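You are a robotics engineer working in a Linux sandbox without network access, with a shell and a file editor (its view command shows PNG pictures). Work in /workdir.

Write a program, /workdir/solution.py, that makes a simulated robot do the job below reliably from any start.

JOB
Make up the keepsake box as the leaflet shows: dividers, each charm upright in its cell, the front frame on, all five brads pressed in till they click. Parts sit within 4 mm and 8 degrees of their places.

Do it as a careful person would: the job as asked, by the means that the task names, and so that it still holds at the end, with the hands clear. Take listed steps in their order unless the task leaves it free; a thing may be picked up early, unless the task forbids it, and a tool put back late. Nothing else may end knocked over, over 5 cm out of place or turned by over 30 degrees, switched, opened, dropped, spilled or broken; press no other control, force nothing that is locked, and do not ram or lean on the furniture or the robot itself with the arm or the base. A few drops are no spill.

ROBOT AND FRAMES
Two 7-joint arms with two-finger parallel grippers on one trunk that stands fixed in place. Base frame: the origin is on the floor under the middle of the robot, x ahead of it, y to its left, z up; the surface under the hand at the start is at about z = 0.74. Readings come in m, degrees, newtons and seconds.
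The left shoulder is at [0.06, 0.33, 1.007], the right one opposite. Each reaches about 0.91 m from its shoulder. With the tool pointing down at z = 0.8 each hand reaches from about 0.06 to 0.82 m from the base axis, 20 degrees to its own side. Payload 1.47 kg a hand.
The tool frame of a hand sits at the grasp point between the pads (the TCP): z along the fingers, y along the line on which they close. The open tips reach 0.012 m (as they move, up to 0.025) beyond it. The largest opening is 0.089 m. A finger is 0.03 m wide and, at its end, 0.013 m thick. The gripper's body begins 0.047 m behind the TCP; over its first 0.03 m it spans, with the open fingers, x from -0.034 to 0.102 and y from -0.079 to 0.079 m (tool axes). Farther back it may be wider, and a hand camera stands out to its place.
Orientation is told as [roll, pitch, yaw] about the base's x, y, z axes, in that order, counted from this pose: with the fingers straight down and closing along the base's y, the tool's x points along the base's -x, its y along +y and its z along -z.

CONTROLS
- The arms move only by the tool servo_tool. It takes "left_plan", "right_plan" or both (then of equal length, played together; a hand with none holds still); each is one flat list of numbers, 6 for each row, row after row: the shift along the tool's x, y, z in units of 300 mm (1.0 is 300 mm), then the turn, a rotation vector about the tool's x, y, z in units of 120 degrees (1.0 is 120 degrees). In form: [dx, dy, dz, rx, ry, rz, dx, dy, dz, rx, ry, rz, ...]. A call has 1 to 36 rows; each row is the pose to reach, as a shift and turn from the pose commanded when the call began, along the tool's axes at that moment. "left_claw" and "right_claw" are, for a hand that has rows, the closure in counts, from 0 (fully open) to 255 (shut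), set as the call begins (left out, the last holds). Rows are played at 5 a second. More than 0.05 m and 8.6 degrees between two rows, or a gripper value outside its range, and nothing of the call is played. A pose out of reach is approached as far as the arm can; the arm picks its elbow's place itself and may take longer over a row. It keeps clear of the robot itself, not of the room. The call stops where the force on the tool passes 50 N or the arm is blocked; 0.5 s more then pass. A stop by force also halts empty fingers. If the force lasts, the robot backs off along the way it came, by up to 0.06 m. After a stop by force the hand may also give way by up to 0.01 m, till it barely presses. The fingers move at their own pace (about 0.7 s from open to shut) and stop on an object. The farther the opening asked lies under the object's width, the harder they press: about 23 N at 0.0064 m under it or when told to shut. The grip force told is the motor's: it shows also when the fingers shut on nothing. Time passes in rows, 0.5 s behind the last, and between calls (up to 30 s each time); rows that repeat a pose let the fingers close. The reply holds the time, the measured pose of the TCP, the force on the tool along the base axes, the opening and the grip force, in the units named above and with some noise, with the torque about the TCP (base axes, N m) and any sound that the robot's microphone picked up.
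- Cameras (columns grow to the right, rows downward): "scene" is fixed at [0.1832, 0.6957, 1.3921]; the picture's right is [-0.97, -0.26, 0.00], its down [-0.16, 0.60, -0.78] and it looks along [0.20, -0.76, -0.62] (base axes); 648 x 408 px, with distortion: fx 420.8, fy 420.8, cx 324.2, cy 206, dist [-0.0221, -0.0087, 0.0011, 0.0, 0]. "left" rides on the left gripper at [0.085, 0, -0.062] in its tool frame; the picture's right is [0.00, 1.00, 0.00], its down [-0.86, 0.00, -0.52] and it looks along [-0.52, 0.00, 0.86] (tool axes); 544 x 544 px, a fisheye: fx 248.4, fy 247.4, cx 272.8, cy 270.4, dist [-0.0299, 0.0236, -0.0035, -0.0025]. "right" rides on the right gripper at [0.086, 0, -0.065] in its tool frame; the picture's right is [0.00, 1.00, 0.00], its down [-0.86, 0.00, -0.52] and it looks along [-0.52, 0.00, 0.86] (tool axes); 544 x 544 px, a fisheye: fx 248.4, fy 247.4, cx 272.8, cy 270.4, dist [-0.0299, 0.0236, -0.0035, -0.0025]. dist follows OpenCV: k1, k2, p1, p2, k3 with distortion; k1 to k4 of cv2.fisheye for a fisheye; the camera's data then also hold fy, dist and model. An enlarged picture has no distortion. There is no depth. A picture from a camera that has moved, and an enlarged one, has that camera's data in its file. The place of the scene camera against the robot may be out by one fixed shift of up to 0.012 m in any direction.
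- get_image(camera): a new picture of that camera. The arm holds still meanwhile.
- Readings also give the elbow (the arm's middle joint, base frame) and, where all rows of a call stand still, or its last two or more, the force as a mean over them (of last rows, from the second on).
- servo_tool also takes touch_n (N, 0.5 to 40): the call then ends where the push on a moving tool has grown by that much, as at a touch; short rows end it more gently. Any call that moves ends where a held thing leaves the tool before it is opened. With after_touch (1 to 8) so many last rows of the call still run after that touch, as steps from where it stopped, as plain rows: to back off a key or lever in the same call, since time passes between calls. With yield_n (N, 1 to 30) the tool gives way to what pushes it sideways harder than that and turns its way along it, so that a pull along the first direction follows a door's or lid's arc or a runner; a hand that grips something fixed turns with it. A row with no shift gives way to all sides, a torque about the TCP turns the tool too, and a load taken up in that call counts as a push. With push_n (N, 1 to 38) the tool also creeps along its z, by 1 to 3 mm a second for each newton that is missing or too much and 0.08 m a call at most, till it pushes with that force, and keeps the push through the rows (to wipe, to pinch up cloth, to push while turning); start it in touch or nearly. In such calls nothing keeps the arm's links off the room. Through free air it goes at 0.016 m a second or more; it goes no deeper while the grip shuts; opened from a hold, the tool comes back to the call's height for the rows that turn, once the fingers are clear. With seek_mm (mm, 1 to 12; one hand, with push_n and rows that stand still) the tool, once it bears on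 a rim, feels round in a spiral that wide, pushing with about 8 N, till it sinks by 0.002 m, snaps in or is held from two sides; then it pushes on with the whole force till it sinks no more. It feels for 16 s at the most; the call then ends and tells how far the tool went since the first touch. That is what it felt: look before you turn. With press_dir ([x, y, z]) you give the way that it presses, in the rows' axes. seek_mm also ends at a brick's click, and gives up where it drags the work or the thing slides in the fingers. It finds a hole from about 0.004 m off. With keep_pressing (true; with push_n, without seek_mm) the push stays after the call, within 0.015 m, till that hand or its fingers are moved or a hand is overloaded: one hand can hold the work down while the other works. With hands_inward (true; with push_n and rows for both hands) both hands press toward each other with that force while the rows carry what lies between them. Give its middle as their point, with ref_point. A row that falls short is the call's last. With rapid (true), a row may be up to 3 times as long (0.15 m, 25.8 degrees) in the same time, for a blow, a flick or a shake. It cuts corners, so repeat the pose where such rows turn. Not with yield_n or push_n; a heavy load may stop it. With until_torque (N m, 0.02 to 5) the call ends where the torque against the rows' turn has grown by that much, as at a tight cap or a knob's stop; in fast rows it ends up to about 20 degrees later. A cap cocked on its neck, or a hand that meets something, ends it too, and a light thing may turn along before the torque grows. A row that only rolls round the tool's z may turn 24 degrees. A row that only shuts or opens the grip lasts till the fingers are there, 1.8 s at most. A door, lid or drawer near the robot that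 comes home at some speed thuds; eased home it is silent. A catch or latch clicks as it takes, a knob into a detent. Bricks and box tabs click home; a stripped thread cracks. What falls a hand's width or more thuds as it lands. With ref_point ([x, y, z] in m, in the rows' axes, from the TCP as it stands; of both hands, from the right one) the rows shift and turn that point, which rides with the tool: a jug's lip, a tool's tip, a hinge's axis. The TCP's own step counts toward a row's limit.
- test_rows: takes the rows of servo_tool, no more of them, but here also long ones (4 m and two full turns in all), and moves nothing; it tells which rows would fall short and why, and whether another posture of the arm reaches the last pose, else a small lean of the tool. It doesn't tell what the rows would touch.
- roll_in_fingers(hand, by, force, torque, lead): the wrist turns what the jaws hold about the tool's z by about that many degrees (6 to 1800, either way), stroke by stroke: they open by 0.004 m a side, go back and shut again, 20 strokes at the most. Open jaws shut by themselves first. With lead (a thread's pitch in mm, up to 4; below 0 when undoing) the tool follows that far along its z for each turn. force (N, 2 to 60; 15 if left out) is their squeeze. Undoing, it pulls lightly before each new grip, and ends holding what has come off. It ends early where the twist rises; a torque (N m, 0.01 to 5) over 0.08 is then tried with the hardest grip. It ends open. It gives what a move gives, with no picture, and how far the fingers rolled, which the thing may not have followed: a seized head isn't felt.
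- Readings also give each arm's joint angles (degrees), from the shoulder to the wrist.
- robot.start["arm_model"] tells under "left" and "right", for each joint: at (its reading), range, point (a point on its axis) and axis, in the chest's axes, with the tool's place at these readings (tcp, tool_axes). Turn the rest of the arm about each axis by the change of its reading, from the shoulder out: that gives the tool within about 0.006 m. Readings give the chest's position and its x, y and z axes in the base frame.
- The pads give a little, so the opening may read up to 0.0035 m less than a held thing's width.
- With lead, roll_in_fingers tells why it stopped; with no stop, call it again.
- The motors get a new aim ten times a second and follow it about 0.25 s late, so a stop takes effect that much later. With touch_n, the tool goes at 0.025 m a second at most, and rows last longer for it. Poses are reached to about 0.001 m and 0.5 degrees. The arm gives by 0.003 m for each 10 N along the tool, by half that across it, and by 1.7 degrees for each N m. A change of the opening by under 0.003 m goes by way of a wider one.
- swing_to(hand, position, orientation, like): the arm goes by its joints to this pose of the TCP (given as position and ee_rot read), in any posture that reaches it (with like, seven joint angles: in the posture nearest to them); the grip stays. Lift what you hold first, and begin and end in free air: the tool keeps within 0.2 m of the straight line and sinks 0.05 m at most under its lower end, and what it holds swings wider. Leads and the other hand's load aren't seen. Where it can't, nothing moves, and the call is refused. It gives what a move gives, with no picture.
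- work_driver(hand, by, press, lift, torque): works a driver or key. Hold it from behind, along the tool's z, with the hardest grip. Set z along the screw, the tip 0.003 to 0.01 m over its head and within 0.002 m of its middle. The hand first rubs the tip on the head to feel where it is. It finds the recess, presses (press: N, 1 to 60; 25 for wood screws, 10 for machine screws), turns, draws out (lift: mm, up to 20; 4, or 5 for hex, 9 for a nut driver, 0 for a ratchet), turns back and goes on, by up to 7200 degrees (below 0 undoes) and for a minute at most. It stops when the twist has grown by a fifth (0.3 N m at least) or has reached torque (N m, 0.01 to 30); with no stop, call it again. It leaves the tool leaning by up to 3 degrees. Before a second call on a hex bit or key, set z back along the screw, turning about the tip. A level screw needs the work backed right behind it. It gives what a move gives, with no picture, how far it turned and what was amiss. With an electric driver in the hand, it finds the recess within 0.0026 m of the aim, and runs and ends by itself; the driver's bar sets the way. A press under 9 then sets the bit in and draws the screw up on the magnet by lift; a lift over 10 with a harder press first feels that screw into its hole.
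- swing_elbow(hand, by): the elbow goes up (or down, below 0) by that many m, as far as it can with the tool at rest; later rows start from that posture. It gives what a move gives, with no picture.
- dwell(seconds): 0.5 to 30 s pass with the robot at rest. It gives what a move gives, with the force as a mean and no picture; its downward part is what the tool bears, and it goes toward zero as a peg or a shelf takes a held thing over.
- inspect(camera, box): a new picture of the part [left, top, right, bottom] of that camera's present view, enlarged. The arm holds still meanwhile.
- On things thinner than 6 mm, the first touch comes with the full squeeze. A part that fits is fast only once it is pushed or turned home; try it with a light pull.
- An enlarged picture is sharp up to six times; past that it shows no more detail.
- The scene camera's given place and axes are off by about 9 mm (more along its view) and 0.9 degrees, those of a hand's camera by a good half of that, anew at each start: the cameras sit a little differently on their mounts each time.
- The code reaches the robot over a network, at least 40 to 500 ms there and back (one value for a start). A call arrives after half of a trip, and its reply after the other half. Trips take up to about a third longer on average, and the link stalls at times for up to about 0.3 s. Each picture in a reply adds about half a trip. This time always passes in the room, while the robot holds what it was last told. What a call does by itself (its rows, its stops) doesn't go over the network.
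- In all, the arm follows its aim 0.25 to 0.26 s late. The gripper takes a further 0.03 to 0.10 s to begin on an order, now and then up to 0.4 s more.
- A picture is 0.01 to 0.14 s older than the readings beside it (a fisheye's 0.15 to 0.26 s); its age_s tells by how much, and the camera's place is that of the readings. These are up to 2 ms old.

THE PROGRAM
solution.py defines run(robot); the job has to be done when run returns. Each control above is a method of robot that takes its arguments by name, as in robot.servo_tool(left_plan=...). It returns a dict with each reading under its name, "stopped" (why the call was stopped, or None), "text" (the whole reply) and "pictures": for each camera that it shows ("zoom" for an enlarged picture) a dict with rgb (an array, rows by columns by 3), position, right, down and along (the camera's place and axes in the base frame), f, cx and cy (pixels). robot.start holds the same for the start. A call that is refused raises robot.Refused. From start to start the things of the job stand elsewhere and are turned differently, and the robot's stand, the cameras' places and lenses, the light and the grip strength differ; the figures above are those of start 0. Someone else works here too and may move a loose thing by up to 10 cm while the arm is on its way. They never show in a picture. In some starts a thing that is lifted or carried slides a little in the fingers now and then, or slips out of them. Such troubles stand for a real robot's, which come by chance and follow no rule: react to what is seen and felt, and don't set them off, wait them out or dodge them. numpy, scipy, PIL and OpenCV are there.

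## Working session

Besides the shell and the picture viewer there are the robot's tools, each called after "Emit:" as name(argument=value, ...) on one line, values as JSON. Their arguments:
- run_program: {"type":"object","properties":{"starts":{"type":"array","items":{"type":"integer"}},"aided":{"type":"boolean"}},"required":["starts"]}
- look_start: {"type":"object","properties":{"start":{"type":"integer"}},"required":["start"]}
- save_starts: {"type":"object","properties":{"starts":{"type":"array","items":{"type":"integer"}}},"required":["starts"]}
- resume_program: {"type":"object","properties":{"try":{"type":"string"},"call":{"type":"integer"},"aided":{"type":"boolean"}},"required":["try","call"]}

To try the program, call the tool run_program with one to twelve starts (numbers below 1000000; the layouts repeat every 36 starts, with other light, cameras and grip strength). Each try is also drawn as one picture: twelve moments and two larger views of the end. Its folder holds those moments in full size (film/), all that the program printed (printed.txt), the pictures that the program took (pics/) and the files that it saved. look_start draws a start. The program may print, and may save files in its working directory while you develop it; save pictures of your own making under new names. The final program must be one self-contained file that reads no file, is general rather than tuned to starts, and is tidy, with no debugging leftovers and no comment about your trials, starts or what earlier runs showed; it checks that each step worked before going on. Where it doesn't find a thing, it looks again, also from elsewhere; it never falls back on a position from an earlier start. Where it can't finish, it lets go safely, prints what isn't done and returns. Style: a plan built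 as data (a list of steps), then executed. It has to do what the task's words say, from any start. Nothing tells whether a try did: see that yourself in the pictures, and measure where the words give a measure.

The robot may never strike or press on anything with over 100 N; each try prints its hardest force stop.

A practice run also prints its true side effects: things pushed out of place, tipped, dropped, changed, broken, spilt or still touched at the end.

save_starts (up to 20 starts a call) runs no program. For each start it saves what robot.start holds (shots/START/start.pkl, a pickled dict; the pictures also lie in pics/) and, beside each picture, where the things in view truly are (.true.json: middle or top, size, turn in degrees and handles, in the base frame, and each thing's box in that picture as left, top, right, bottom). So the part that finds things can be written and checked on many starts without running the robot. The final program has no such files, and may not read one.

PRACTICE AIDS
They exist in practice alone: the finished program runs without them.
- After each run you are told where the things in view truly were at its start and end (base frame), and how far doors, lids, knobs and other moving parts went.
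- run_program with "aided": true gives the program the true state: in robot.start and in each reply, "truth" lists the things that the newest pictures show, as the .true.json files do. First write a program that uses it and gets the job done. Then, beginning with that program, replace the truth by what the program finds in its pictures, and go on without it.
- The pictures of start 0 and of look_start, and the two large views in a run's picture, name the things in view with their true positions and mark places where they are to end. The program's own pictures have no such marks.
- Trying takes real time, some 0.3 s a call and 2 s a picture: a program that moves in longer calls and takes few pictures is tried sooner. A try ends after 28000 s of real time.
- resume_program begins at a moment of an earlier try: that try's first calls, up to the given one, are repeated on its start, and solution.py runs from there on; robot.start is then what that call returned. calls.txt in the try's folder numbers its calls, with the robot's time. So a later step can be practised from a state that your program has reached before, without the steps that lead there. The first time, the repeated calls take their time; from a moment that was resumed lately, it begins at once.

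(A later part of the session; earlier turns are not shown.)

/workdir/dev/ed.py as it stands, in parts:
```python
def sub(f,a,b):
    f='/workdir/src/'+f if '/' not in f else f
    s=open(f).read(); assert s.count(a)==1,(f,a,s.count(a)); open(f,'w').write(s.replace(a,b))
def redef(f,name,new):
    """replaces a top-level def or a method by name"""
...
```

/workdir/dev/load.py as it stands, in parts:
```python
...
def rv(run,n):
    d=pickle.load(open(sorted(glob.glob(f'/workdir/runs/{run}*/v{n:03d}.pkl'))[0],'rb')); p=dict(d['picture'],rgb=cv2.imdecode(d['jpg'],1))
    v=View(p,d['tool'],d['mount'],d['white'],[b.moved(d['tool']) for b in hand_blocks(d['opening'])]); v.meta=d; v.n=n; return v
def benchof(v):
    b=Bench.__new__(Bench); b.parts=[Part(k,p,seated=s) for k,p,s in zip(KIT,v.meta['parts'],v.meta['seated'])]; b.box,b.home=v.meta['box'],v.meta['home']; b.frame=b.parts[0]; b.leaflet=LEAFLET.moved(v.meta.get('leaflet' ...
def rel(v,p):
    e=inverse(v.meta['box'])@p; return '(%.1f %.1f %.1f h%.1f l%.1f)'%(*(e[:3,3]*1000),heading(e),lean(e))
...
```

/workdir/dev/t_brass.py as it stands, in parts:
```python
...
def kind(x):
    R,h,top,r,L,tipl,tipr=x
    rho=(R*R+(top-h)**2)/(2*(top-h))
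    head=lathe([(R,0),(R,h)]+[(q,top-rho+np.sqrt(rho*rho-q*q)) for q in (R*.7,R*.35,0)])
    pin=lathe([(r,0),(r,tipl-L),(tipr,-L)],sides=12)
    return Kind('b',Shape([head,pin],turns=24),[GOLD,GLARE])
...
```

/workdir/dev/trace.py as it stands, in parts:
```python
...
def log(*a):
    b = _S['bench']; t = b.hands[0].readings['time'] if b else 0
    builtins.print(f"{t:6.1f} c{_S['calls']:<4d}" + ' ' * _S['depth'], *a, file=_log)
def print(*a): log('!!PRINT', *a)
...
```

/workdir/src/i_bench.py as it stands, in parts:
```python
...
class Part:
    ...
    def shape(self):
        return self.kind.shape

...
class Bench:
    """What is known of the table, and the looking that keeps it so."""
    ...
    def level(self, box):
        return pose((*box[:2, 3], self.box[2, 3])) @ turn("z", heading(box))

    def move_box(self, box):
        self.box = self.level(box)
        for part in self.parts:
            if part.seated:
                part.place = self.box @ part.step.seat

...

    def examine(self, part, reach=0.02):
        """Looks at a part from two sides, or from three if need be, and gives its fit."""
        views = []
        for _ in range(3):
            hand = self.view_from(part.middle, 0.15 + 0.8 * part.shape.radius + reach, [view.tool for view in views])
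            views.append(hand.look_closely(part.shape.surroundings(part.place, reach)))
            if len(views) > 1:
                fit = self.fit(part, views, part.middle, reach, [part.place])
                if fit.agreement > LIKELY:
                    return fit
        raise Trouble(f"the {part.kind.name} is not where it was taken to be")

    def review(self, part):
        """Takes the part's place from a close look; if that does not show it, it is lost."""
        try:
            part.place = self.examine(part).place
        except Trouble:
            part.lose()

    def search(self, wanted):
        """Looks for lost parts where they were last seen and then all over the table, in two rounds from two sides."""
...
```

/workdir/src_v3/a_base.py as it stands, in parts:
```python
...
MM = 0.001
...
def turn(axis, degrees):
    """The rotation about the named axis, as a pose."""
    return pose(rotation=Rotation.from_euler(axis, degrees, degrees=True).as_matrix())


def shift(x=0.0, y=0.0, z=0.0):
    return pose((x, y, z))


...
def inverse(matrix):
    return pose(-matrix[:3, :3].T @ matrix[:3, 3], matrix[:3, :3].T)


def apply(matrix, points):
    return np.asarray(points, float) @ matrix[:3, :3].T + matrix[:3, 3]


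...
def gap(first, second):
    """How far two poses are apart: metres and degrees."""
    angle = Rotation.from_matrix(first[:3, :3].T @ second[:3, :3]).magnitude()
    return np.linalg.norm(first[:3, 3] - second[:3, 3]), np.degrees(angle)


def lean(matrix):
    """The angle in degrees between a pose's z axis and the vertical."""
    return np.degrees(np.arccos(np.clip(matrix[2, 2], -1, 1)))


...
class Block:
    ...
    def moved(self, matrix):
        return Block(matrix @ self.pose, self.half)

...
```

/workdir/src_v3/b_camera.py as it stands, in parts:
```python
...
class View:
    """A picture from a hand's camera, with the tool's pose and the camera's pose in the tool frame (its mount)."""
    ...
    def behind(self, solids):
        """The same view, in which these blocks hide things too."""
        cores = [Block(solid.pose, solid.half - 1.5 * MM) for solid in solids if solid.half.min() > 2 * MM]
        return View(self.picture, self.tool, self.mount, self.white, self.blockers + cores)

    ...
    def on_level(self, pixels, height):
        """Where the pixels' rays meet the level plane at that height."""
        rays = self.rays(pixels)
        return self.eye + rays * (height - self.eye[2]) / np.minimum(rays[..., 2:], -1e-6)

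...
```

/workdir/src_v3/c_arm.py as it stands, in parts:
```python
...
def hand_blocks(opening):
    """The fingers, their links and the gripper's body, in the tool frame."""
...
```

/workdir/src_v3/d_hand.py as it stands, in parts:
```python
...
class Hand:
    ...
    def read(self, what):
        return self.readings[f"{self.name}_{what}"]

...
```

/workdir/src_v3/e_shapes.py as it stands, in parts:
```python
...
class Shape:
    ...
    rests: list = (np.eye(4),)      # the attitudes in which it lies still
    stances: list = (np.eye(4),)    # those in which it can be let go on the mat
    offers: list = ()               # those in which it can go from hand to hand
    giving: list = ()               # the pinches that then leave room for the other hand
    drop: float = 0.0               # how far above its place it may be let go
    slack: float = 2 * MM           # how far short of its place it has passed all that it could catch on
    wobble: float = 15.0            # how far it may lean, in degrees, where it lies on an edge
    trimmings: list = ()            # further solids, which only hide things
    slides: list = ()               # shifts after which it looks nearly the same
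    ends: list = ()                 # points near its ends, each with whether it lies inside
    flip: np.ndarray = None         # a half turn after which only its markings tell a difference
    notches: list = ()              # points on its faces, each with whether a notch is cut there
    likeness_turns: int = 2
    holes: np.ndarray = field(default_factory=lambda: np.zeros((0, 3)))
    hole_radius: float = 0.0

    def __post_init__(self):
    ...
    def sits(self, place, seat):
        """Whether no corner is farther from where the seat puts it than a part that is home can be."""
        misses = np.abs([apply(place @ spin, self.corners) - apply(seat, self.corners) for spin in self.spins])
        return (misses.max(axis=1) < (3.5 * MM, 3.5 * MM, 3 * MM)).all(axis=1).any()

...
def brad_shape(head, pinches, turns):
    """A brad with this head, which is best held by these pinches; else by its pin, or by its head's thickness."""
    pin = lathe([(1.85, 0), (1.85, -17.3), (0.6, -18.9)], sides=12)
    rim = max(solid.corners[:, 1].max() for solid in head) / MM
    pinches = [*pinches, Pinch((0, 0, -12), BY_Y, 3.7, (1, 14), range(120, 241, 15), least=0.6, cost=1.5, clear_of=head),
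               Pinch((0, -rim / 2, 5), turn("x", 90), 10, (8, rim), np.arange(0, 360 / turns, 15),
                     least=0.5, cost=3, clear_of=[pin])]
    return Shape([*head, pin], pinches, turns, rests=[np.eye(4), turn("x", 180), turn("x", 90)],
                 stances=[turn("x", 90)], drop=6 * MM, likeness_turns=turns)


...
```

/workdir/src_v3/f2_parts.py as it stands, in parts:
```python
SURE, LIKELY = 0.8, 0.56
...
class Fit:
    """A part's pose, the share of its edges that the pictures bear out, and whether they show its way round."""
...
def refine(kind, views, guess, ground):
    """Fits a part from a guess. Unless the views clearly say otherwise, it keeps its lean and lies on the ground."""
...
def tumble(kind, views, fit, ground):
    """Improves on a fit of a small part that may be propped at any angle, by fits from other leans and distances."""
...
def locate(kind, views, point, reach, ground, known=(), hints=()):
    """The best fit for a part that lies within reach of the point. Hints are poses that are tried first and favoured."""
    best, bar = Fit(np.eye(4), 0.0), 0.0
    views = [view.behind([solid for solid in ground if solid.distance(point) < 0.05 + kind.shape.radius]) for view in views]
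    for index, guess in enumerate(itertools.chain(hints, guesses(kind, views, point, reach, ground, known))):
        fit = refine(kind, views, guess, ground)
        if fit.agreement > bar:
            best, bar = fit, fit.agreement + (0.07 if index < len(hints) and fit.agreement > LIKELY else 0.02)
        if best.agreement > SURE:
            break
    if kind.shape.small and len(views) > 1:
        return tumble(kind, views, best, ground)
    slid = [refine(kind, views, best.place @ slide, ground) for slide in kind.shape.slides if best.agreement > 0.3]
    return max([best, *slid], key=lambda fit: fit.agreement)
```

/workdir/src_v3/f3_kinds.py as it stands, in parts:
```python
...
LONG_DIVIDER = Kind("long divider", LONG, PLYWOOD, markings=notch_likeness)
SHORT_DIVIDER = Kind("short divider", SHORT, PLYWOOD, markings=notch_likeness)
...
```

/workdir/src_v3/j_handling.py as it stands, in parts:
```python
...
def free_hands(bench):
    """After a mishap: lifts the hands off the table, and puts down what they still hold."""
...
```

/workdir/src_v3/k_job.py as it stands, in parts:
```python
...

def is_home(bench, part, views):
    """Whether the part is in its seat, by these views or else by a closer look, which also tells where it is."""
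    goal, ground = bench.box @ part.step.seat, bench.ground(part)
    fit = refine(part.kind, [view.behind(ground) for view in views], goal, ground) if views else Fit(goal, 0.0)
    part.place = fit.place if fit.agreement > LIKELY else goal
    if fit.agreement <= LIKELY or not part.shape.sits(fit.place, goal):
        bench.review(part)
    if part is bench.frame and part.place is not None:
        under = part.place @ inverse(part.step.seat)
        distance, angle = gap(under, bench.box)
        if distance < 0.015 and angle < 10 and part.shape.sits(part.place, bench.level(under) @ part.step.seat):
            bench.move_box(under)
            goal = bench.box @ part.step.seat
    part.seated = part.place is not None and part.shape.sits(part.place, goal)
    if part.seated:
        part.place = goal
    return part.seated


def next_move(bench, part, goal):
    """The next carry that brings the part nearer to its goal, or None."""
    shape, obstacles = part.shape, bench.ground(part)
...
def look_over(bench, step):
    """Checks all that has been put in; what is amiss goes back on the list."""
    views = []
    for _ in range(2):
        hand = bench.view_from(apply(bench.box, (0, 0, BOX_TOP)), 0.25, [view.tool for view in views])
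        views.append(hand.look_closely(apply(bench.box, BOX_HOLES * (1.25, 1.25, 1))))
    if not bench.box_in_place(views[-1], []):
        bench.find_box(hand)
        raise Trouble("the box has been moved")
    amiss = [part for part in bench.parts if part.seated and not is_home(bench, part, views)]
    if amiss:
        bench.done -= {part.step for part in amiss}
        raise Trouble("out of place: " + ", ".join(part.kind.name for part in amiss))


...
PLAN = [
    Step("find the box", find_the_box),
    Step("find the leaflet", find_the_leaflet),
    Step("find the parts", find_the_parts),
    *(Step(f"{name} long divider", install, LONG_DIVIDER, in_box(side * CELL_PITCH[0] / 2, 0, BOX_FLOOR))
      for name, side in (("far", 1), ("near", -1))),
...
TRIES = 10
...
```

```bash
cd /workdir; python3 - <<'E'
exec(open('/workdir/dev/ed.py').read())
redef('e_shapes.py','sits','''    def sits(self, place, seat, ease=1):
        """Whether no corner is farther from where the seat puts it than a part that is home can be, times the ease."""
        misses = np.abs([apply(place @ spin, self.corners) - apply(seat, self.corners) for spin in self.spins])
        return (misses.max(axis=1) < ease * np.array([3.5, 3.5, 3]) * MM).all(axis=1).any()
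''')
sub('e_shapes.py','''stances=[turn("x", 90)], drop=6 * MM, likeness_turns=turns)''','''stances=[turn("x", 90)], drop=6 * MM, slides=[shift(z=8 * MM) @ turn("x", 180)], likeness_turns=turns)''')
sub('e_shapes.py','# shifts after which it looks nearly the same','# moves after which it looks nearly the same')
sub('f2_parts.py','''    if kind.shape.small and len(views) > 1:
        return tumble(kind, views, best, ground)
    slid = [refine(kind, views, best.place @ slide, ground) for slide in kind.shape.slides if best.agreement > 0.3]
    return max([best, *slid], key=lambda fit: fit.agreement)
''','''    slid = [refine(kind, views, best.place @ slide, ground) for slide in kind.shape.slides if best.agreement > 0.3]
    best = max([best, *slid], key=lambda fit: fit.agreement)
    return tumble(kind, views, best, ground) if kind.shape.small and len(views) > 1 else best
''')
redef('k_job.py','is_home','''def is_home(bench, part, views):
    """Whether the part is in its seat, by these views or else by a closer look, which also tells where it is.

    Less proof is asked of a part that has clicked in, or has been seen in its seat before."""
    bar, ease = (0.4, 2) if part.seated or part.clicked else (LIKELY, 1)
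    goal, ground = bench.box @ part.step.seat, bench.ground(part)
    fit = refine(part.kind, [view.behind(ground) for view in views], goal, ground) if views else Fit(goal, 0.0)
    part.place = fit.place if fit.agreement > LIKELY else goal
    if fit.agreement <= bar or not part.shape.sits(fit.place, goal, ease):
        bench.review(part, bar)
    if part is bench.frame and part.place is not None:
        under = part.place @ inverse(part.step.seat)
        distance, angle = gap(under, bench.box)
        if distance < 0.015 and angle < 10 and part.shape.sits(part.place, bench.level(under) @ part.step.seat):
            bench.move_box(under)
            goal = bench.box @ part.step.seat
    part.seated = part.place is not None and part.shape.sits(part.place, goal, ease)
    if part.seated:
        part.place = goal
    return part.seated
''')
sub('i_bench.py','''    def examine(self, part, reach=0.02):
        """Looks at a part from two sides, or from three if need be, and gives its fit."""''','''    def examine(self, part, reach=0.02, bar=LIKELY):
        """Looks at a part from two sides, or from three if need be, and gives its fit."""''')
sub('i_bench.py','''                if fit.agreement > LIKELY:
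                    return fit
        raise''','''                if fit.agreement > bar:
                    return fit
        raise''')
sub('i_bench.py','''    def review(self, part):''','''    def review(self, part, bar=LIKELY):''')
sub('i_bench.py','''self.examine(part).place
''','''self.examine(part, bar=bar).place
''')
sub('k_job.py','''    """Checks all that has been put in; what is amiss goes back on the list."""''','''    """Checks what has been put in, but for dividers that the frame locks in; what is amiss goes back on the list."""''')
sub('k_job.py','''    amiss = [part for part in bench.parts if part.seated and not is_home(bench, part, views)]''','''    locked = (LONG_DIVIDER, SHORT_DIVIDER) if bench.frame.seated else ()
    amiss = [part for part in bench.parts if part.seated and part.kind not in locked and not is_home(bench, part, views)]''')
redef('k_job.py','run','''def attempt(bench, step):
    """Carries out one step and gives whether it worked. After a mishap it frees the hands."""
    try:
        step.action(bench, step)
        return True
    except Trouble as trouble:
        print(f"{step.name}: {trouble}")
    for _ in range(3):
        try:
            free_hands(bench)
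            break
        except Trouble as trouble:
            print(f"{step.name}: {trouble}")
    return False


def run(robot):
    bench = Bench(robot)
    tries = dict.fromkeys(PLAN, 0)
    while (step := next((step for step in PLAN if step not in bench.done), None)) and tries[step] < TRIES:
        tries[step] += 1
        if attempt(bench, step):
            bench.done.add(step)
    if step:
        if bench.home is not None and attempt(bench, PLAN[-1]):
            bench.done.add(PLAN[-1])
        print("Not done: " + ", ".join(step.name for step in PLAN if step not in bench.done))
''')
E
cat > /tmp/c.py <<'E'
exec(open('/workdir/dev/load.py').read())
import re
# all two-view brad fits of batch 021, again
for d in sorted(glob.glob('/workdir/runs/021_start*'))[int(sys.argv[1])::2]:
    run=d.split('/')[-1]
    for l in open(d+'/log.txt'):
        m=re.search(r'=fit (\w+ brad) v\[(\d+), (\d+)\] q (\S+) (\(.*\))',l)
        if not m: continue
        ns=(int(m[2]),int(m[3])); 
        if ns[0]>100 and 'l0.0' in m[5]: continue
        vs=[rv(run+'/../'+run,n) if False else rv(run+'/',n) for n in ns] if False else None
        def RV(n):
            dd=pickle.load(open(f'{d}/v{n:03d}.pkl','rb')); p=dict(dd['picture'],rgb=cv2.imdecode(dd['jpg'],1))
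            v=View(p,dd['tool'],dd['mount'],dd['white'],[b.moved(dd['tool']) for b in hand_blocks(dd['opening'])]); v.meta=dd; v.n=n; return v
        vs=[RV(n) for n in ns]; b=benchof(vs[0]); c=vs[0].on_level(vs[0].size/2,b.box[2,3]+0.02)
        part=min([p for p in b.parts if p.kind.name==m[1] and p.place is not None],key=lambda p:np.linalg.norm(p.middle-c))
        f=b.fit(part,vs,part.middle,0.02,[part.place]); old=float(m[5].split('l')[-1][:-1])
        if abs(old-lean(f.place))>8 or old>1: print(run,ns,m[1],m[4],m[5],'->','%.2f'%f.agreement,rel(vs[0],f.place),flush=True)
E
(python3 /tmp/c.py 0 > /tmp/o0 & python3 /tmp/c.py 1 > /tmp/o1; wait); cat /tmp/o0 /tmp/o1
```

```text
021_start1 (24, 25) brass brad 0.81 (-157.4 194.0 29.3 h9.7 l180.0) -> 0.89 (-157.4 194.0 21.4 h0.1 l0.0)
021_start1 (164, 165) flower brad 0.44 (11.0 43.0 22.7 h90.0 l90.0) -> 0.44 (11.0 43.0 22.7 h90.0 l90.0)
021_start1 (170, 171) flower brad 0.77 (34.8 116.7 11.0 h106.1 l180.0) -> 0.77 (34.8 116.7 11.0 h106.1 l180.0)
021_start1 (175, 176) flower brad 0.75 (32.6 118.5 11.0 h-52.6 l180.0) -> 0.75 (32.6 118.5 11.0 h-52.6 l180.0)
021_start1 (179, 180) flower brad 0.87 (12.2 -179.6 11.8 h-95.5 l90.0) -> 0.87 (12.2 -179.6 11.8 h-95.5 l90.0)
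021_start27 (20, 21) flower brad 0.78 (-156.6 240.8 21.6 h29.9 l0.0) -> 0.78 (-156.6 240.8 29.7 h-88.9 l180.0)
021_start27 (24, 25) brass brad 0.83 (-156.7 287.3 21.4 h-0.7 l3.7) -> 0.83 (-156.7 287.3 21.4 h-0.7 l3.7)
021_start27 (40, 41) brass brad 0.83 (-124.4 78.5 9.0 h-165.6 l90.0) -> 0.83 (-124.4 78.5 9.0 h-165.6 l90.0)
021_start27 (172, 173) brass brad 0.85 (-1.5 181.9 9.1 h-164.0 l90.0) -> 0.85 (-1.5 181.9 9.1 h-164.0 l90.0)
021_start31 (24, 25) brass brad 0.90 (-157.1 193.9 21.4 h0.6 l2.6) -> 0.90 (-157.1 193.9 21.4 h0.6 l2.6)
021_start31 (26, 27) brass brad 0.81 (-142.2 368.4 1.0 h179.8 l98.0) -> 0.81 (-142.2 368.4 1.0 h179.8 l98.0)
021_start34 (26, 27) brass brad 0.82 (-141.9 183.9 20.6 h1.4 l3.7) -> 0.82 (-141.9 183.9 20.6 h1.4 l3.7)
021_start34 (138, 139) brass brad 0.89 (-29.2 151.8 9.0 h-117.5 l90.0) -> 0.89 (-29.2 151.8 9.0 h-117.5 l90.0)
021_start4 (30, 31) brass brad 0.76 (-145.7 364.4 1.5 h-162.7 l100.5) -> 0.76 (-145.7 364.4 1.5 h-162.7 l100.5)
021_start4 (164, 165) brass brad 0.90 (16.3 176.5 9.0 h118.5 l90.0) -> 0.90 (16.3 176.5 9.0 h118.5 l90.0)
021_start14 (20, 21) brass brad 0.89 (-157.2 334.7 21.0 h1.0 l2.1) -> 0.89 (-157.2 334.7 21.0 h1.0 l2.1)
021_start14 (26, 27) brass brad 0.50 (-102.8 257.3 11.0 h-119.4 l180.0) -> 0.50 (-102.8 257.3 11.0 h-119.4 l180.0)
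021_start14 (64, 65) flower brad 0.76 (-102.4 257.3 12.2 h5.3 l177.3) -> 0.76 (-102.4 257.3 12.2 h5.3 l177.3)
021_start14 (171, 172) flower brad 0.85 (8.6 172.3 11.8 h121.3 l90.0) -> 0.85 (8.6 172.3 11.8 h121.3 l90.0)
021_start14 (175, 176) flower brad 0.84 (11.0 182.2 11.8 h-60.4 l90.0) -> 0.84 (11.0 182.2 11.8 h-60.4 l90.0)
021_start25 (26, 27) brass brad 0.83 (-159.3 349.9 21.0 h-1.4 l4.5) -> 0.83 (-159.3 349.9 21.0 h-1.4 l4.5)
021_start29 (24, 25) brass brad 0.78 (-157.5 194.3 21.6 h0.4 l8.2) -> 0.78 (-157.5 194.3 21.6 h0.4 l8.2)
021_start35 (20, 21) flower brad 0.85 (-121.0 245.4 11.8 h93.8 l90.0) -> 0.85 (-121.0 245.4 11.8 h93.8 l90.0)
021_start35 (22, 23) brass brad 0.92 (-157.3 193.5 20.6 h-1.3 l2.8) -> 0.92 (-157.3 193.5 20.6 h-1.3 l2.8)
021_start35 (35, 36) brass brad 0.79 (-110.8 149.6 12.4 h-21.3 l180.0) -> 0.79 (-110.8 149.6 12.4 h-21.3 l180.0)
021_start35 (185, 186) brass brad 0.82 (-87.6 129.2 9.1 h150.1 l90.0) -> 0.82 (-87.6 129.2 9.1 h150.1 l90.0)
021_start8 (22, 23) brass brad 0.88 (-156.9 194.3 21.9 h0.4 l3.0) -> 0.88 (-156.9 194.3 21.9 h0.4 l3.0)
```

```bash
cd /workdir; ls; wc -l src/*; cat dev/build.sh; cat /tmp/c.py; ls runs | tail -15
```

```text
dev
pics
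runs
shots
solution.py
src
src_v1
src_v2
src_v3
start0
view
   124 src/a_base.py
    99 src/b_camera.py
   118 src/c_arm.py
   142 src/d_hand.py
   235 src/e_shapes.py
   129 src/f1_vision.py
   332 src/f2_parts.py
    41 src/f3_kinds.py
   107 src/g_room.py
   126 src/h_planner.py
   279 src/i_bench.py
   300 src/j_handling.py
   199 src/k_job.py
  2231 total
#!/bin/bash
# build.sh [extra files]: concatenates the modules (and dev overlays) into solution.py
cd /workdir; cat src/[a-y]*_*.py "$@" > solution.py; python3 -c "import ast;ast.parse(open('solution.py').read())"
exec(open('/workdir/dev/load.py').read())
import re
# all two-view brad fits of batch 021, again
for d in sorted(glob.glob('/workdir/runs/021_start*'))[int(sys.argv[1])::2]:
    run=d.split('/')[-1]
    for l in open(d+'/log.txt'):
        m=re.search(r'=fit (\w+ brad) v\[(\d+), (\d+)\] q (\S+) (\(.*\))',l)
        if not m: continue
        ns=(int(m[2]),int(m[3])); 
        if ns[0]>100 and 'l0.0' in m[5]: continue
        vs=[rv(run+'/../'+run,n) if False else rv(run+'/',n) for n in ns] if False else None
        def RV(n):
            dd=pickle.load(open(f'{d}/v{n:03d}.pkl','rb')); p=dict(dd['picture'],rgb=cv2.imdecode(dd['jpg'],1))
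            v=View(p,dd['tool'],dd['mount'],dd['white'],[b.moved(dd['tool']) for b in hand_blocks(dd['opening'])]); v.meta=dd; v.n=n; return v
        vs=[RV(n) for n in ns]; b=benchof(vs[0]); c=vs[0].on_level(vs[0].size/2,b.box[2,3]+0.02)
        part=min([p for p in b.parts if p.kind.name==m[1] and p.place is not None],key=lambda p:np.linalg.norm(p.middle-c))
        f=b.fit(part,vs,part.middle,0.02,[part.place]); old=float(m[5].split('l')[-1][:-1])
        if abs(old-lean(f.place))>8 or old>1: print(run,ns,m[1],m[4],m[5],'->','%.2f'%f.agreement,rel(vs[0],f.place),flush=True)
018_start35
018_start4
020_start31
021_start1
021_start14
021_start21
021_start25
021_start27
021_start29
021_start31
021_start33
021_start34
021_start35
021_start4
021_start8
```

```bash
cd /workdir; cat src/f1_vision.py src/f2_parts.py
```

```text
# ------------------------------------------------------------------------------------------------------------- seeing

def brightness(rgb):
    return np.log(rgb.astype(np.float32).mean(axis=-1) + 6)


def spot_box(view, height):
    """The rough pose of the box, whose pale rim stands out from the mat on all four sides."""
    chart = Chart(shift(view.eye[0] + 0.1, view.eye[1], height + BOX_TOP), 0.42, 2.5 * MM)
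    image = chart.draw(view, brightness(view.rgb))
    seen = view.shows(chart.points).astype(np.float32)
    half = np.round(BOX_HALF / chart.step).astype(int)
    best = (-np.inf, None)
    for angle in range(-90, 90, 3):
        spin = cv2.getRotationMatrix2D(tuple(map(float, chart.reach[::-1])), -angle, 1)
        turned, valid = (cv2.warpAffine(layer, spin, chart.shape[::-1]) for layer in (image, seen))
        score = 0
        for axis in (0, 1):
            size = (3, half[1 - axis] * 2 // 3)[::1 if axis else -1]
            bands, whole = cv2.blur(turned, size), cv2.blur(valid, size) > 0.8
            for side, along in itertools.product((-1, 1), (-2, 0, 2)):
                def band(layer, outward):
                    return np.roll(layer, (side * (half[axis] + outward), along * half[1 - axis] // 3), (axis, 1 - axis))
                step = np.clip(band(bands, -3) - band(bands, 3), -0.3, 0.3)
                score = score + step * (band(whole, -3) & band(whole, 3))
        cell = np.unravel_index(score.argmax(), score.shape)
        if score[cell] > best[0]:
            offset = (chart.reach - cell) * chart.step
            best = (score[cell], chart.plane @ turn("z", angle) @ shift(*offset, -BOX_TOP))
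    return best[1], best[0]


def spot_leaflet(view, guess):
    """The pose of the leaflet's foot, by the dark square picture of the finished box just above it; or None."""
    chart = Chart(guess @ shift(0, -0.101, 0.046) @ turn("y", -90), (0.09, 0.13), 1 * MM)
    image, seen = chart.draw(view, brightness(view.rgb)), view.shows(chart.points)
    image = np.where(seen, image, np.median(image))
    score = (cv2.blur(image, (100, 90)) - cv2.blur(image, (75, 67)))[60:-60, 60:-60]
    square = chart.point(np.array(np.unravel_index(score.argmax(), score.shape)) + 60)
    aside = view.on_level(view.project(square), chart.plane[2, 3]) - chart.plane[:3, 3]
    return pose(aside) @ guess if score.max() > 0.2 else None


def hole_centre(view, plane, radius):
    """The pixel of the middle of a dark hole near the plane's origin, or None."""
    chart = Chart(plane, radius + 4 * MM, 0.2 * MM)
    if not view.shows(chart.points[::10, ::10]).all():
        return None
    image = chart.draw(view).mean(axis=-1)
    cells = np.stack(np.indices(chart.shape), axis=-1)
    middle = chart.reach.astype(float)
    for _ in range(5):
        distance = np.linalg.norm(cells - middle, axis=-1) * chart.step
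        wood = np.median(image[(distance > radius + 1.2 * MM) & (distance < radius + 2.4 * MM)])
        dark = np.percentile(image[distance < radius], 30)
        if dark > 0.8 * wood:
            return None
        weight = np.clip(((wood - image) / (wood - dark) - 0.25) / 0.4, 0, 1) * (distance < radius + 1.4 * MM)
        middle = (weight[..., None] * cells).sum(axis=(0, 1)) / weight.sum()
    found_radius = np.sqrt(weight.sum() / np.pi) * chart.step
    return view.project(chart.point(middle)) if 0.7 * radius < found_radius < 1.4 * radius else None


def spot_holes(view, guess, holes, radius, slack):
    """Finds a pattern of holes up to the slack from where the guess puts it. Gives {index: pixel}."""
    plane = guess @ shift(z=holes[0, 2])
    chart = Chart(plane, np.abs(holes[:, :2]).max() * 1.2 + slack + 0.01, 0.6 * MM)
    image = chart.draw(view, brightness(view.rgb))
    size = 2 * int(radius / chart.step * 1.7) + 1
    closed = cv2.morphologyEx(image, cv2.MORPH_CLOSE, cv2.getStructuringElement(cv2.MORPH_ELLIPSE, (size, size)))
    spots = cv2.GaussianBlur(np.minimum(closed - image, 0.6), (0, 0), radius / chart.step * 0.6)
    spots = np.maximum(spots - cv2.blur(spots, (2 * size, 2 * size)), 0) * view.shows(chart.points)
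    loose = cv2.dilate(spots, np.ones((3, 3), np.uint8))
    span = int(slack / chart.step)
    give = min(1.0, slack / 0.02)
    best = (-1, None)
    for scale, angle in itertools.product(1 + give * np.linspace(-0.09, 0.09, 13), give * np.linspace(-6, 6, 13)):
        cells = np.round(chart.reach - scale * apply(turn("z", angle), holes)[:, :2] / chart.step).astype(int)
        total = sum(np.sqrt(loose[row - span:row + span + 1, column - span:column + span + 1]) for row, column in cells)
        offset = np.unravel_index(total.argmax(), total.shape)
        if total[offset] > best[0]:
            best = (total[offset], cells + offset - span)
    found = {index: hole_centre(view, pose(chart.point(cell), plane[:3, :3]), radius) for index, cell in enumerate(best[1])}
    return {index: pixel for index, pixel in found.items() if pixel is not None}


def hole_misses(view, found, points):
    """How far, in metres across the line of sight, the holes found as {index: pixel} lie from their points."""
    return np.ravel([(view.project(points[index]) - pixel) * view.grain(points[[index]]) for index, pixel in found.items()])


def fit_poses(misses, doubts, noise):
    """The small changes of pose, one for each row of doubts, that make the misses least; and the typical miss left."""
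    doubts = np.array(doubts)

    def changes(values):
        return [nudge(row) for row in values.reshape(doubts.shape) * doubts]

    def misfit(values):
        return np.concatenate([misses(*changes(values)) / noise, values])

    rough = least_squares(misfit, np.zeros(doubts.size)).x
    best = changes(least_squares(misfit, rough, loss="cauchy", f_scale=3).x)
    return best, np.percentile(np.abs(misses(*best)), 75)


def fit_holes(view, found, guess, holes, doubt):
    """The level pose of a pattern of holes that is in doubt by so many metres, and the typical miss."""
    (change,), miss = fit_poses(lambda change: hole_misses(view, found, apply(guess @ change, holes)),
                                [(doubt, doubt, 1e-4, 1e-4, 1e-4, 6 * doubt)], 0.15 * MM)
    return guess @ change, miss


def fit_mount(sightings, box):
    """The box's pose, the camera's mount and the typical miss, from (view, holes found) pairs.

    Each view also has the noise of the arm's readings allowed for."""
    mount = sightings[0][0].mount

    def misses(box_change, mount_change, *noises):
        for (view, _), noise in zip(sightings, noises):
            view.remount(noise @ mount @ mount_change)
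        return np.concatenate([hole_misses(view, found, apply(box @ box_change, BOX_HOLES)) for view, found in sightings])

    doubts = [(0.02, 0.02, 0.01, 0.002, 0.002, 0.2), (0.012,) * 3 + (0.02,) * 3]
    changes, miss = fit_poses(misses, doubts + [(0.15 * MM,) * 3 + (0.001,) * 3] * len(sightings), 0.05 * MM)
    return box @ changes[0], mount @ changes[1], miss


SURE, LIKELY = 0.8, 0.56
FAR, NEAR, FINE = (5, 3.5, 2.5, 1.6, 1, 1), (3.5, 2.5, 1.6, 1, 1), (1.6, 1, 0.6, 0.4, 0.4)


@dataclass(frozen=True)
class Colour:
    """Ranges of hue (degrees), of its depth and of brightness, in the terms of tones()."""
    hue: float
    spread: float
    depth: tuple
    light: tuple = (-4, 1)

    def likeness(self, tone):
        light, red, green = np.moveaxis(tone, -1, 0)
        depth = np.hypot(red, green)
        astray = np.abs((np.degrees(np.arctan2(green, red)) - self.hue + 180) % 360 - 180)
        slopes = ((self.spread - astray) / (0.7 * self.spread), (depth - self.depth[0]) / (0.3 * self.depth[0]),
                  (self.depth[1] - depth) / 0.1, np.minimum(light - self.light[0], self.light[1] - light) / 0.3)
        return np.prod([np.clip(0.5 + slope, 0, 1) for slope in slopes], axis=0)


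def likeness(colours, tone):
    return np.max([colour.likeness(tone) for colour in colours], axis=0)


@dataclass(eq=False)
class Kind:
    """A kind of part: its shape, the colours that it is known by and its lesser ones.

    Markings tells from a view how well a pose suits the part's way round. Clarity is the share of its edges that a
    good picture shows."""
    name: str
    shape: Shape
    colours: list
    lesser: list = field(default_factory=list)
    markings: callable = None
    clarity: float = 1.0
    clicks: bool = False


@dataclass
class Fit:
    """A part's pose, the share of its edges that the pictures bear out, and whether they show its way round."""
    place: np.ndarray
    agreement: float
    checked: bool = True


def shadow(shape, place, eye, chart):
    """The cells of a chart that the part covers, as seen from the eye."""
    cover = np.zeros(chart.shape, np.uint8)
    eye = apply(inverse(chart.plane), eye)
    for solid in shape.solids:
        rays = apply(inverse(chart.plane) @ place, solid.corners) - eye
        cells = chart.reach - (eye - rays * eye[2] / rays[:, 2:])[:, :2] / chart.step
        cv2.fillConvexPoly(cover, cv2.convexHull(np.round(16 * cells[:, ::-1]).astype(np.int32)), 1, shift=4)
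    return cover


def matches(shape, colours, rest, views, point, reach, known):
    """Slides the part's outline, lying in that way and turned all round, over its colours in the views.

    Known are (shape, pose) pairs whose colour does not count. Gives the chart of the places within reach of the
    point, the poses tried at the point, and a map of scores for each of them."""
    step = max(0.6 * MM, shape.radius / 50, reach / 90)
    band = int(np.ceil(max(4 * MM, shape.radius / 12) / step))
    yaws = np.arange(0, 360 / (shape.likeness_turns if rest[2, 2] ** 2 > 0.9 else 1), min(15, 0.35 / shape.radius))
    places = [shape.resting(turn("z", yaw) @ rest, point) for yaw in yaws]
    plane = shift(*point[:2], apply(places[0], shape.corners)[:, 2].mean())
    patch, middles = Chart(plane, 1.35 * shape.radius + band * step, step), Chart(plane, reach, step)
    chart = Chart(plane, (patch.reach + middles.reach) * step, step)
    scores = np.zeros((len(places), *middles.shape))
    for view in views:
        image = (likeness(colours, tones(chart.draw(view), view.white)) * view.shows(chart.points)).astype(np.float32)
        for other, place in known:
            image *= 1 - cv2.dilate(shadow(other, place, view.eye, chart), np.ones((3, 3), np.uint8))
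        for score, place in zip(scores, places):
            cover = shadow(shape, place, view.eye, patch)
            model = 1.7 * cover - 0.7 * cv2.dilate(cover, np.ones((2 * band + 1,) * 2, np.uint8))
            score += cv2.matchTemplate(image, model.astype(np.float32), cv2.TM_CCORR) / max(cover.sum(), 1) / len(views)
    return middles, places, scores


def candidate(kind, rests, view, point, reach, known, tried):
    """The score and the middle of the likeliest thing of this kind within reach, away from the tried points."""
    best = (0.0, point)
    for rest in rests:
        middles, _, scores = matches(kind.shape, kind.colours, rest, [view], point, reach, known)
        scores = scores.max(axis=0)
        for spot in tried:
            scores *= np.linalg.norm((middles.points - spot)[..., :2], axis=-1) > 0.015 + kind.shape.radius / 8
        if scores.max() > best[0]:
            best = (scores.max(), middles.point(np.unravel_index(scores.argmax(), scores.shape)))
    return best


def edge_marks(kind, view, place, reach):
    """Looks across each edge that the view should show, as far as the reach, for the nearest step in colour.

    Gives the edge points, the directions across them, how far along those the steps lie and how clear they are."""
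    shape, eye = kind.shape, apply(inverse(place), view.eye)
    point, along, first, second = shape.edges.transpose(1, 0, 2)
    sight = unit(eye - point)
    facing = np.sort([(first * sight).sum(axis=1), (second * sight).sum(axis=1)], axis=0)
    rim = (facing[0] < 0) & (facing[1] > 0)
    crease = (facing[0] > 0.12) & ((first * second).sum(axis=1) < 0.6)
    chosen = np.flatnonzero((rim | crease) & (np.abs((along * sight).sum(axis=1)) < 0.93))
    lifted = point[chosen] + 0.2 * MM * (first + second)[chosen]
    hidden = np.any([solid.hides(lifted, eye) for solid in [*shape.solids, *shape.trimmings]], axis=0)
    chosen = chosen[~hidden & view.shows(apply(place, lifted))]
    across = unit(np.cross(along[chosen], sight[chosen]))
    across *= np.where((across * (first + second)[chosen]).sum(axis=1, keepdims=True) < 0, -1, 1)
    points, across, along = apply(place, point[chosen]), across @ place[:3, :3].T, along[chosen] @ place[:3, :3].T
    if not len(points):
        return points, across, np.zeros(0), np.zeros(0)
    step = max(reach / 12, 0.6 * view.grain(points))
    offsets = np.arange(-17, 18) * step
    probes = points[:, None] + offsets[:, None] * across[:, None]
    rgb = sum(view.sample(view.project(probes + aside * along[:, None])) / 3 for aside in (-0.5 * MM, 0, 0.5 * MM))
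    tone = tones(rgb, view.white)
    rise = tone[:, 4:] + tone[:, 3:-1] - tone[:, 1:-3] - tone[:, :-4]
    steep = np.linalg.norm(rise * (0.5, 1.2, 1.2), axis=-1)[:, 1:-1]
    like = likeness(kind.colours + kind.lesser, tone)
    within, beyond, offsets = like[:, :-6], like[:, 6:], offsets[3:-3]
    clear = np.tanh(steep / 0.15) * (0.2 + 0.8 * within) * np.where(rim[chosen, None], 1 - 0.5 * beyond, 0.2 + 0.8 * beyond)
    peaks = (steep[:, 1:-1] >= steep[:, :-2]) & (steep[:, 1:-1] > steep[:, 2:])
    merit = clear[:, 1:-1] * peaks * np.exp(-(offsets[1:-1] / reach) ** 2)
    rows, best = np.arange(len(points)), merit.argmax(axis=1) + 1
    before, at, after = (steep[rows, best + side] for side in (-1, 0, 1))
    finer = np.clip(0.5 * (after - before) / np.maximum(2 * at - before - after, 1e-6), -0.5, 0.5)
    return points, across, offsets[best] + finer * step, clear[rows, best] * (merit.max(axis=1) > 0)


def fit_edges(kind, views, guess, shifts, turns, reaches=FAR, axes=np.eye(3)):
    """Moves the guess till the part's edges lie on those in the views.

    The guess is in doubt by the shifts (millimetres) and turns (degrees), along the given axes or else the base's."""
    place = guess
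    doubt = np.concatenate([np.broadcast_to(shifts, 3) * MM, np.radians(np.broadcast_to(turns, 3))])
    prior = np.kron(np.eye(2), axes.T) / doubt[:, None]
    for reach in np.array(reaches) * MM:
        middle = apply(place, kind.shape.middle)
        points, across, offsets, clear = (np.concatenate(part) for part in zip(*(
            edge_marks(kind, view, place, reach) for view in views)))
        slopes = np.hstack([across, np.cross(points - middle, across)])
        moved = np.array([*(middle - apply(guess, kind.shape.middle)),
                          *Rotation.from_matrix(place[:3, :3] @ guess[:3, :3].T).as_rotvec()])
        change, misses = np.zeros(6), offsets
        for tolerance in (reach, reach / 2, reach / 4):
            weights = clear / (1 + (misses / tolerance) ** 2) ** 2 / (1.5 * reach) ** 2
            change = np.linalg.solve(slopes.T * weights @ slopes + prior.T @ prior,
                                     slopes.T * weights @ offsets - prior.T @ prior @ moved)
            misses = offsets - slopes @ change
        place = pose(middle) @ nudge(change) @ pose(-middle) @ place
    blur = max(0.6 * MM, np.mean([view.grain(middle[None]) for view in views]))
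    agreement = np.minimum(clear / 0.4, 1) * np.exp(-(misses / blur) ** 2)
    return Fit(place, agreement.sum() / max(len(agreement), 20) / kind.clarity)


def icon_likeness(icon, shape, view, place):
    """How like its icon the top of a charm looks, from -1 to 1; nan if the view does not show it."""
    chart = Chart(place @ shift(z=25.5 * MM), 15.5 * MM, 0.25 * MM)
    if apply(inverse(place), view.eye)[2] < 0.06 or view.shows(chart.points[::6, ::6]).mean() < 0.9:
        return np.nan
    image = cv2.blur(chart.draw(view).mean(axis=-1), (8, 8))
    return max(np.corrcoef(image[row:row + 104:8, column:column + 104:8].ravel(), icon.ravel())[0, 1]
               for row in range(6, 23, 2) for column in range(6, 23, 2))


def holes_likeness(shape, view, place):
    """Near 1 if the frame's lone hole shows where it should, and 0.56 if bare wood does; nan if that spot is hidden."""
    chart = Chart(place @ pose(shape.holes[0]), 6 * MM, 0.5 * MM)
    if not view.shows(chart.points[::4, ::4]).all():
        return np.nan
    image = cv2.blur(chart.draw(view).mean(axis=-1), (5, 5))
    return 0.56 + 0.44 * (1 - image[7:-7, 7:-7].min() / np.median(image))


def notch_likeness(shape, view, place):
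    """Over 0.8 if a divider's faces are more broken where its notches should be than where it should be whole."""
    eye, along = apply(inverse(place), view.eye), unit(shape.slides[0][:3, 3])
    breaks = []
    for point, cut in shape.notches:
        outward = (point - shape.middle) * (1 - np.abs(along)) / (2.5 * MM, 2.5 * MM, 7 * MM)
        outward = np.where(np.abs(outward) > 0.99, outward, 0)
        row = apply(place, point + np.array([-9, -2, 0, 2, 9])[:, None] * MM * along)
        heart = apply(place, shape.middle + along * (point @ along))
        crossed = any(solid.distance(heart) < 3 * MM for solid in view.blockers)
        if unit(eye - point) @ outward > 0.25 and view.shows(row).all() and not crossed:
            tone = tones(view.sample(view.project(row)[None])[0], view.white)
            step = np.linalg.norm(tone[1:-1, None] - tone[[0, -1]], axis=-1).min(axis=1).max()
            breaks.append((min(step, 0.3) - 0.12) * (1 if cut else -1))
    return 0.8 + np.mean(breaks) if breaks else np.nan


def right_way_round(kind, views, fit):
    """Gives a fit the half turn that the part's markings may call for. If neither way suits them, it is void."""
    options = [fit.place, fit.place @ kind.shape.flip]
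    scores = np.array([[kind.markings(kind.shape, view, place) for place in options] for view in views])
    scores = scores[np.isfinite(scores).all(axis=1)]
    if not len(scores):
        return replace(fit, checked=False)
    scores = scores.mean(axis=0)
    return Fit(options[scores.argmax()], fit.agreement * (scores.max() > 0.55))


def colour_share(kind, view, place):
    """How much of the part's outline in the view has the colours that it is known by."""
    shape = kind.shape
    chart = Chart(pose(apply(place, shape.middle), view.pose[:3, :3]), 1.3 * shape.radius, shape.radius / 40)
    inside = (shadow(shape, place, view.eye, chart) > 0) & view.shows(chart.points)
    return likeness(kind.colours, tones(chart.draw(view), view.white))[inside].sum() / max(inside.sum(), 1)


def ends_amiss(kind, views, place):
    """Whether a long part's colour stops short of one of its ends, or goes on beyond it, in all views of that spot."""
    for point, inside in kind.shape.ends:
        point = apply(place, [point])
        coloured = [likeness(kind.colours, tones(view.sample(view.project(point)[None]), view.white)).item() > 0.35
                    for view in views if view.shows(point).all()]
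        if coloured and inside not in coloured:
            return True
    return False


def broad(ground):
    return [solid for solid in ground if solid.half[:2].min() > 0.05]


def height_over(ground, points):
    """How far the lowest of the points is above the level blocks under them. A pin may stick in a narrow block."""
    least = np.inf
    for solid in ground:
        local = (points - solid.pose[:3, 3]) @ solid.pose[:3, :3]
        heights = local[(np.abs(local[:, :2]) < solid.half[:2]).all(axis=1), 2] - solid.half[2]
        if solid.pose[2, 2] > 0.999:
            least = min([least, *(heights if broad([solid]) else heights[heights > -4 * MM])])
    return least


def soundest(kind, views, options, ground):
    """The best of these (bonus, fit) pairs, marked down if it floats, is sunk, or lacks the part's colours or ends."""
    shape = kind.shape
    for _, fit in options:
        height = height_over(ground, apply(fit.place, shape.outline))
        fit.agreement -= 10 * max(0.0, height - 3 * MM) + (height < -6 * MM)
    fit = max(options, key=lambda option: option[0] + option[1].agreement)[1]
    if fit.agreement <= 0 or max(colour_share(kind, view, fit.place) for view in views) < 0.2:
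        return Fit(fit.place, 0.0)
    sunk = -min(0.0, height_over(broad(ground), apply(fit.place, shape.outline)))
    fit = Fit(raised(fit.place, sunk), fit.agreement - 0.6 * ends_amiss(kind, views, fit.place))
    return right_way_round(kind, views, fit) if kind.markings else fit


def refine(kind, views, guess, ground):
    """Fits a part from a guess. Unless the views clearly say otherwise, it keeps its lean and lies on the ground."""
    shape = kind.shape
    fit = fit_edges(kind, views, guess, (10, 10, 10 if shape.wobble else 0.3), (0.1, 0.1, 17))
    options = [(0.05, fit)]
    if shape.wobble:
        options.append((0, fit_edges(kind, views, fit.place, 10, (shape.wobble, shape.wobble, 17), NEAR)))
        height = height_over(ground, apply(fit.place, shape.outline))
        if abs(height) < 15 * MM:
            sight = apply(fit.place, shape.middle) - views[-1].eye
            lowered = pose(-height * sight / sight[2]) @ fit.place
            options.append((0.1, fit_edges(kind, views, lowered, (5, 5, 0.3), (0.1, 0.1, 6), NEAR)))
    return soundest(kind, views, options, ground)


def tipped(place, pivot, way, angle):
    """The pose tipped by the angle toward a compass direction, about a point given in its own frame."""
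    pivot = pose(apply(place, pivot))
    return pivot @ turn("z", way) @ turn("y", angle) @ turn("z", -way) @ inverse(pivot) @ place


def tumble(kind, views, fit, ground):
    """Improves on a fit of a small part that may be propped at any angle, by fits from other leans and distances."""
    shape = kind.shape
    while 0.35 < fit.agreement < SURE:
        starts = [tipped(fit.place, shape.heart, way, angle) for way in range(0, 360, 45) for angle in (20, 45)]
        starts += [pose(step * MM * unit(view.eye - fit.place[:3, 3])) @ fit.place for view in views for step in (-6, 6)]
        better = soundest(kind, views, [(0, fit_edges(kind, views, start, 10, 40, NEAR)) for start in starts], ground)
        at_rest = any(abs(lean(fit.place) - lean(rest)) < 1 for rest in shape.rests)
        if better.agreement < fit.agreement + (0.08 if at_rest else 0.015):
            break
        fit = better
    return fit


def guesses(kind, views, point, reach, ground, known):
    """Poses that a part within reach of the point may have: the best upright one, then the others by their score."""
    shape = kind.shape
    around = Chart(pose((*point[:2], 1)), reach, reach / 2).points.reshape(-1, 3)
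    floors = {round(1 - height_over(solids, spot[None]), 3) for spot in around for solids in (broad(ground), ground)}
    scored = []
    for rest in shape.rests:
        found = []
        for floor in floors - {-np.inf}:
            middles, places, scores = matches(shape, kind.colours + kind.lesser, rest, views,
                                              np.array([*point[:2], floor]), reach, known)
            for place, score in zip(places, scores):
                cell = np.unravel_index(score.argmax(), score.shape)
                found.append((score.max(), pose(middles.point(cell) - middles.plane[:3, 3]) @ place))
        distinct = []
        for score, place in sorted(found, key=lambda option: -option[0]):
            apart = [gap(place, other) for _, other in distinct]
            if score > 0.15 and len(distinct) < 4 and all(distance > 7 * MM or angle > 20 for distance, angle in apart):
                distinct.append((score, place))
        if rest is shape.rests[0]:
            yield from (place for _, place in distinct[:1])
        scored += [(score - 0.03 * rank, place) for rank, (score, place) in enumerate(distinct)]
    ranked = [place for _, place in sorted(scored, key=lambda option: -option[0])]
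    yield from ranked[:8]
    for place, way in itertools.product(ranked[:2], range(0, 360, 90) if shape.wobble else ()):
        yield tipped(place, shape.middle, way, shape.wobble)


def locate(kind, views, point, reach, ground, known=(), hints=()):
    """The best fit for a part that lies within reach of the point. Hints are poses that are tried first and favoured."""
    best, bar = Fit(np.eye(4), 0.0), 0.0
    views = [view.behind([solid for solid in ground if solid.distance(point) < 0.05 + kind.shape.radius]) for view in views]
    for index, guess in enumerate(itertools.chain(hints, guesses(kind, views, point, reach, ground, known))):
        fit = refine(kind, views, guess, ground)
        if fit.agreement > bar:
            best, bar = fit, fit.agreement + (0.07 if index < len(hints) and fit.agreement > LIKELY else 0.02)
        if best.agreement > SURE:
            break
    slid = [refine(kind, views, best.place @ slide, ground) for slide in kind.shape.slides if best.agreement > 0.3]
    best = max([best, *slid], key=lambda fit: fit.agreement)
    return tumble(kind, views, best, ground) if kind.shape.small and len(views) > 1 else best
```

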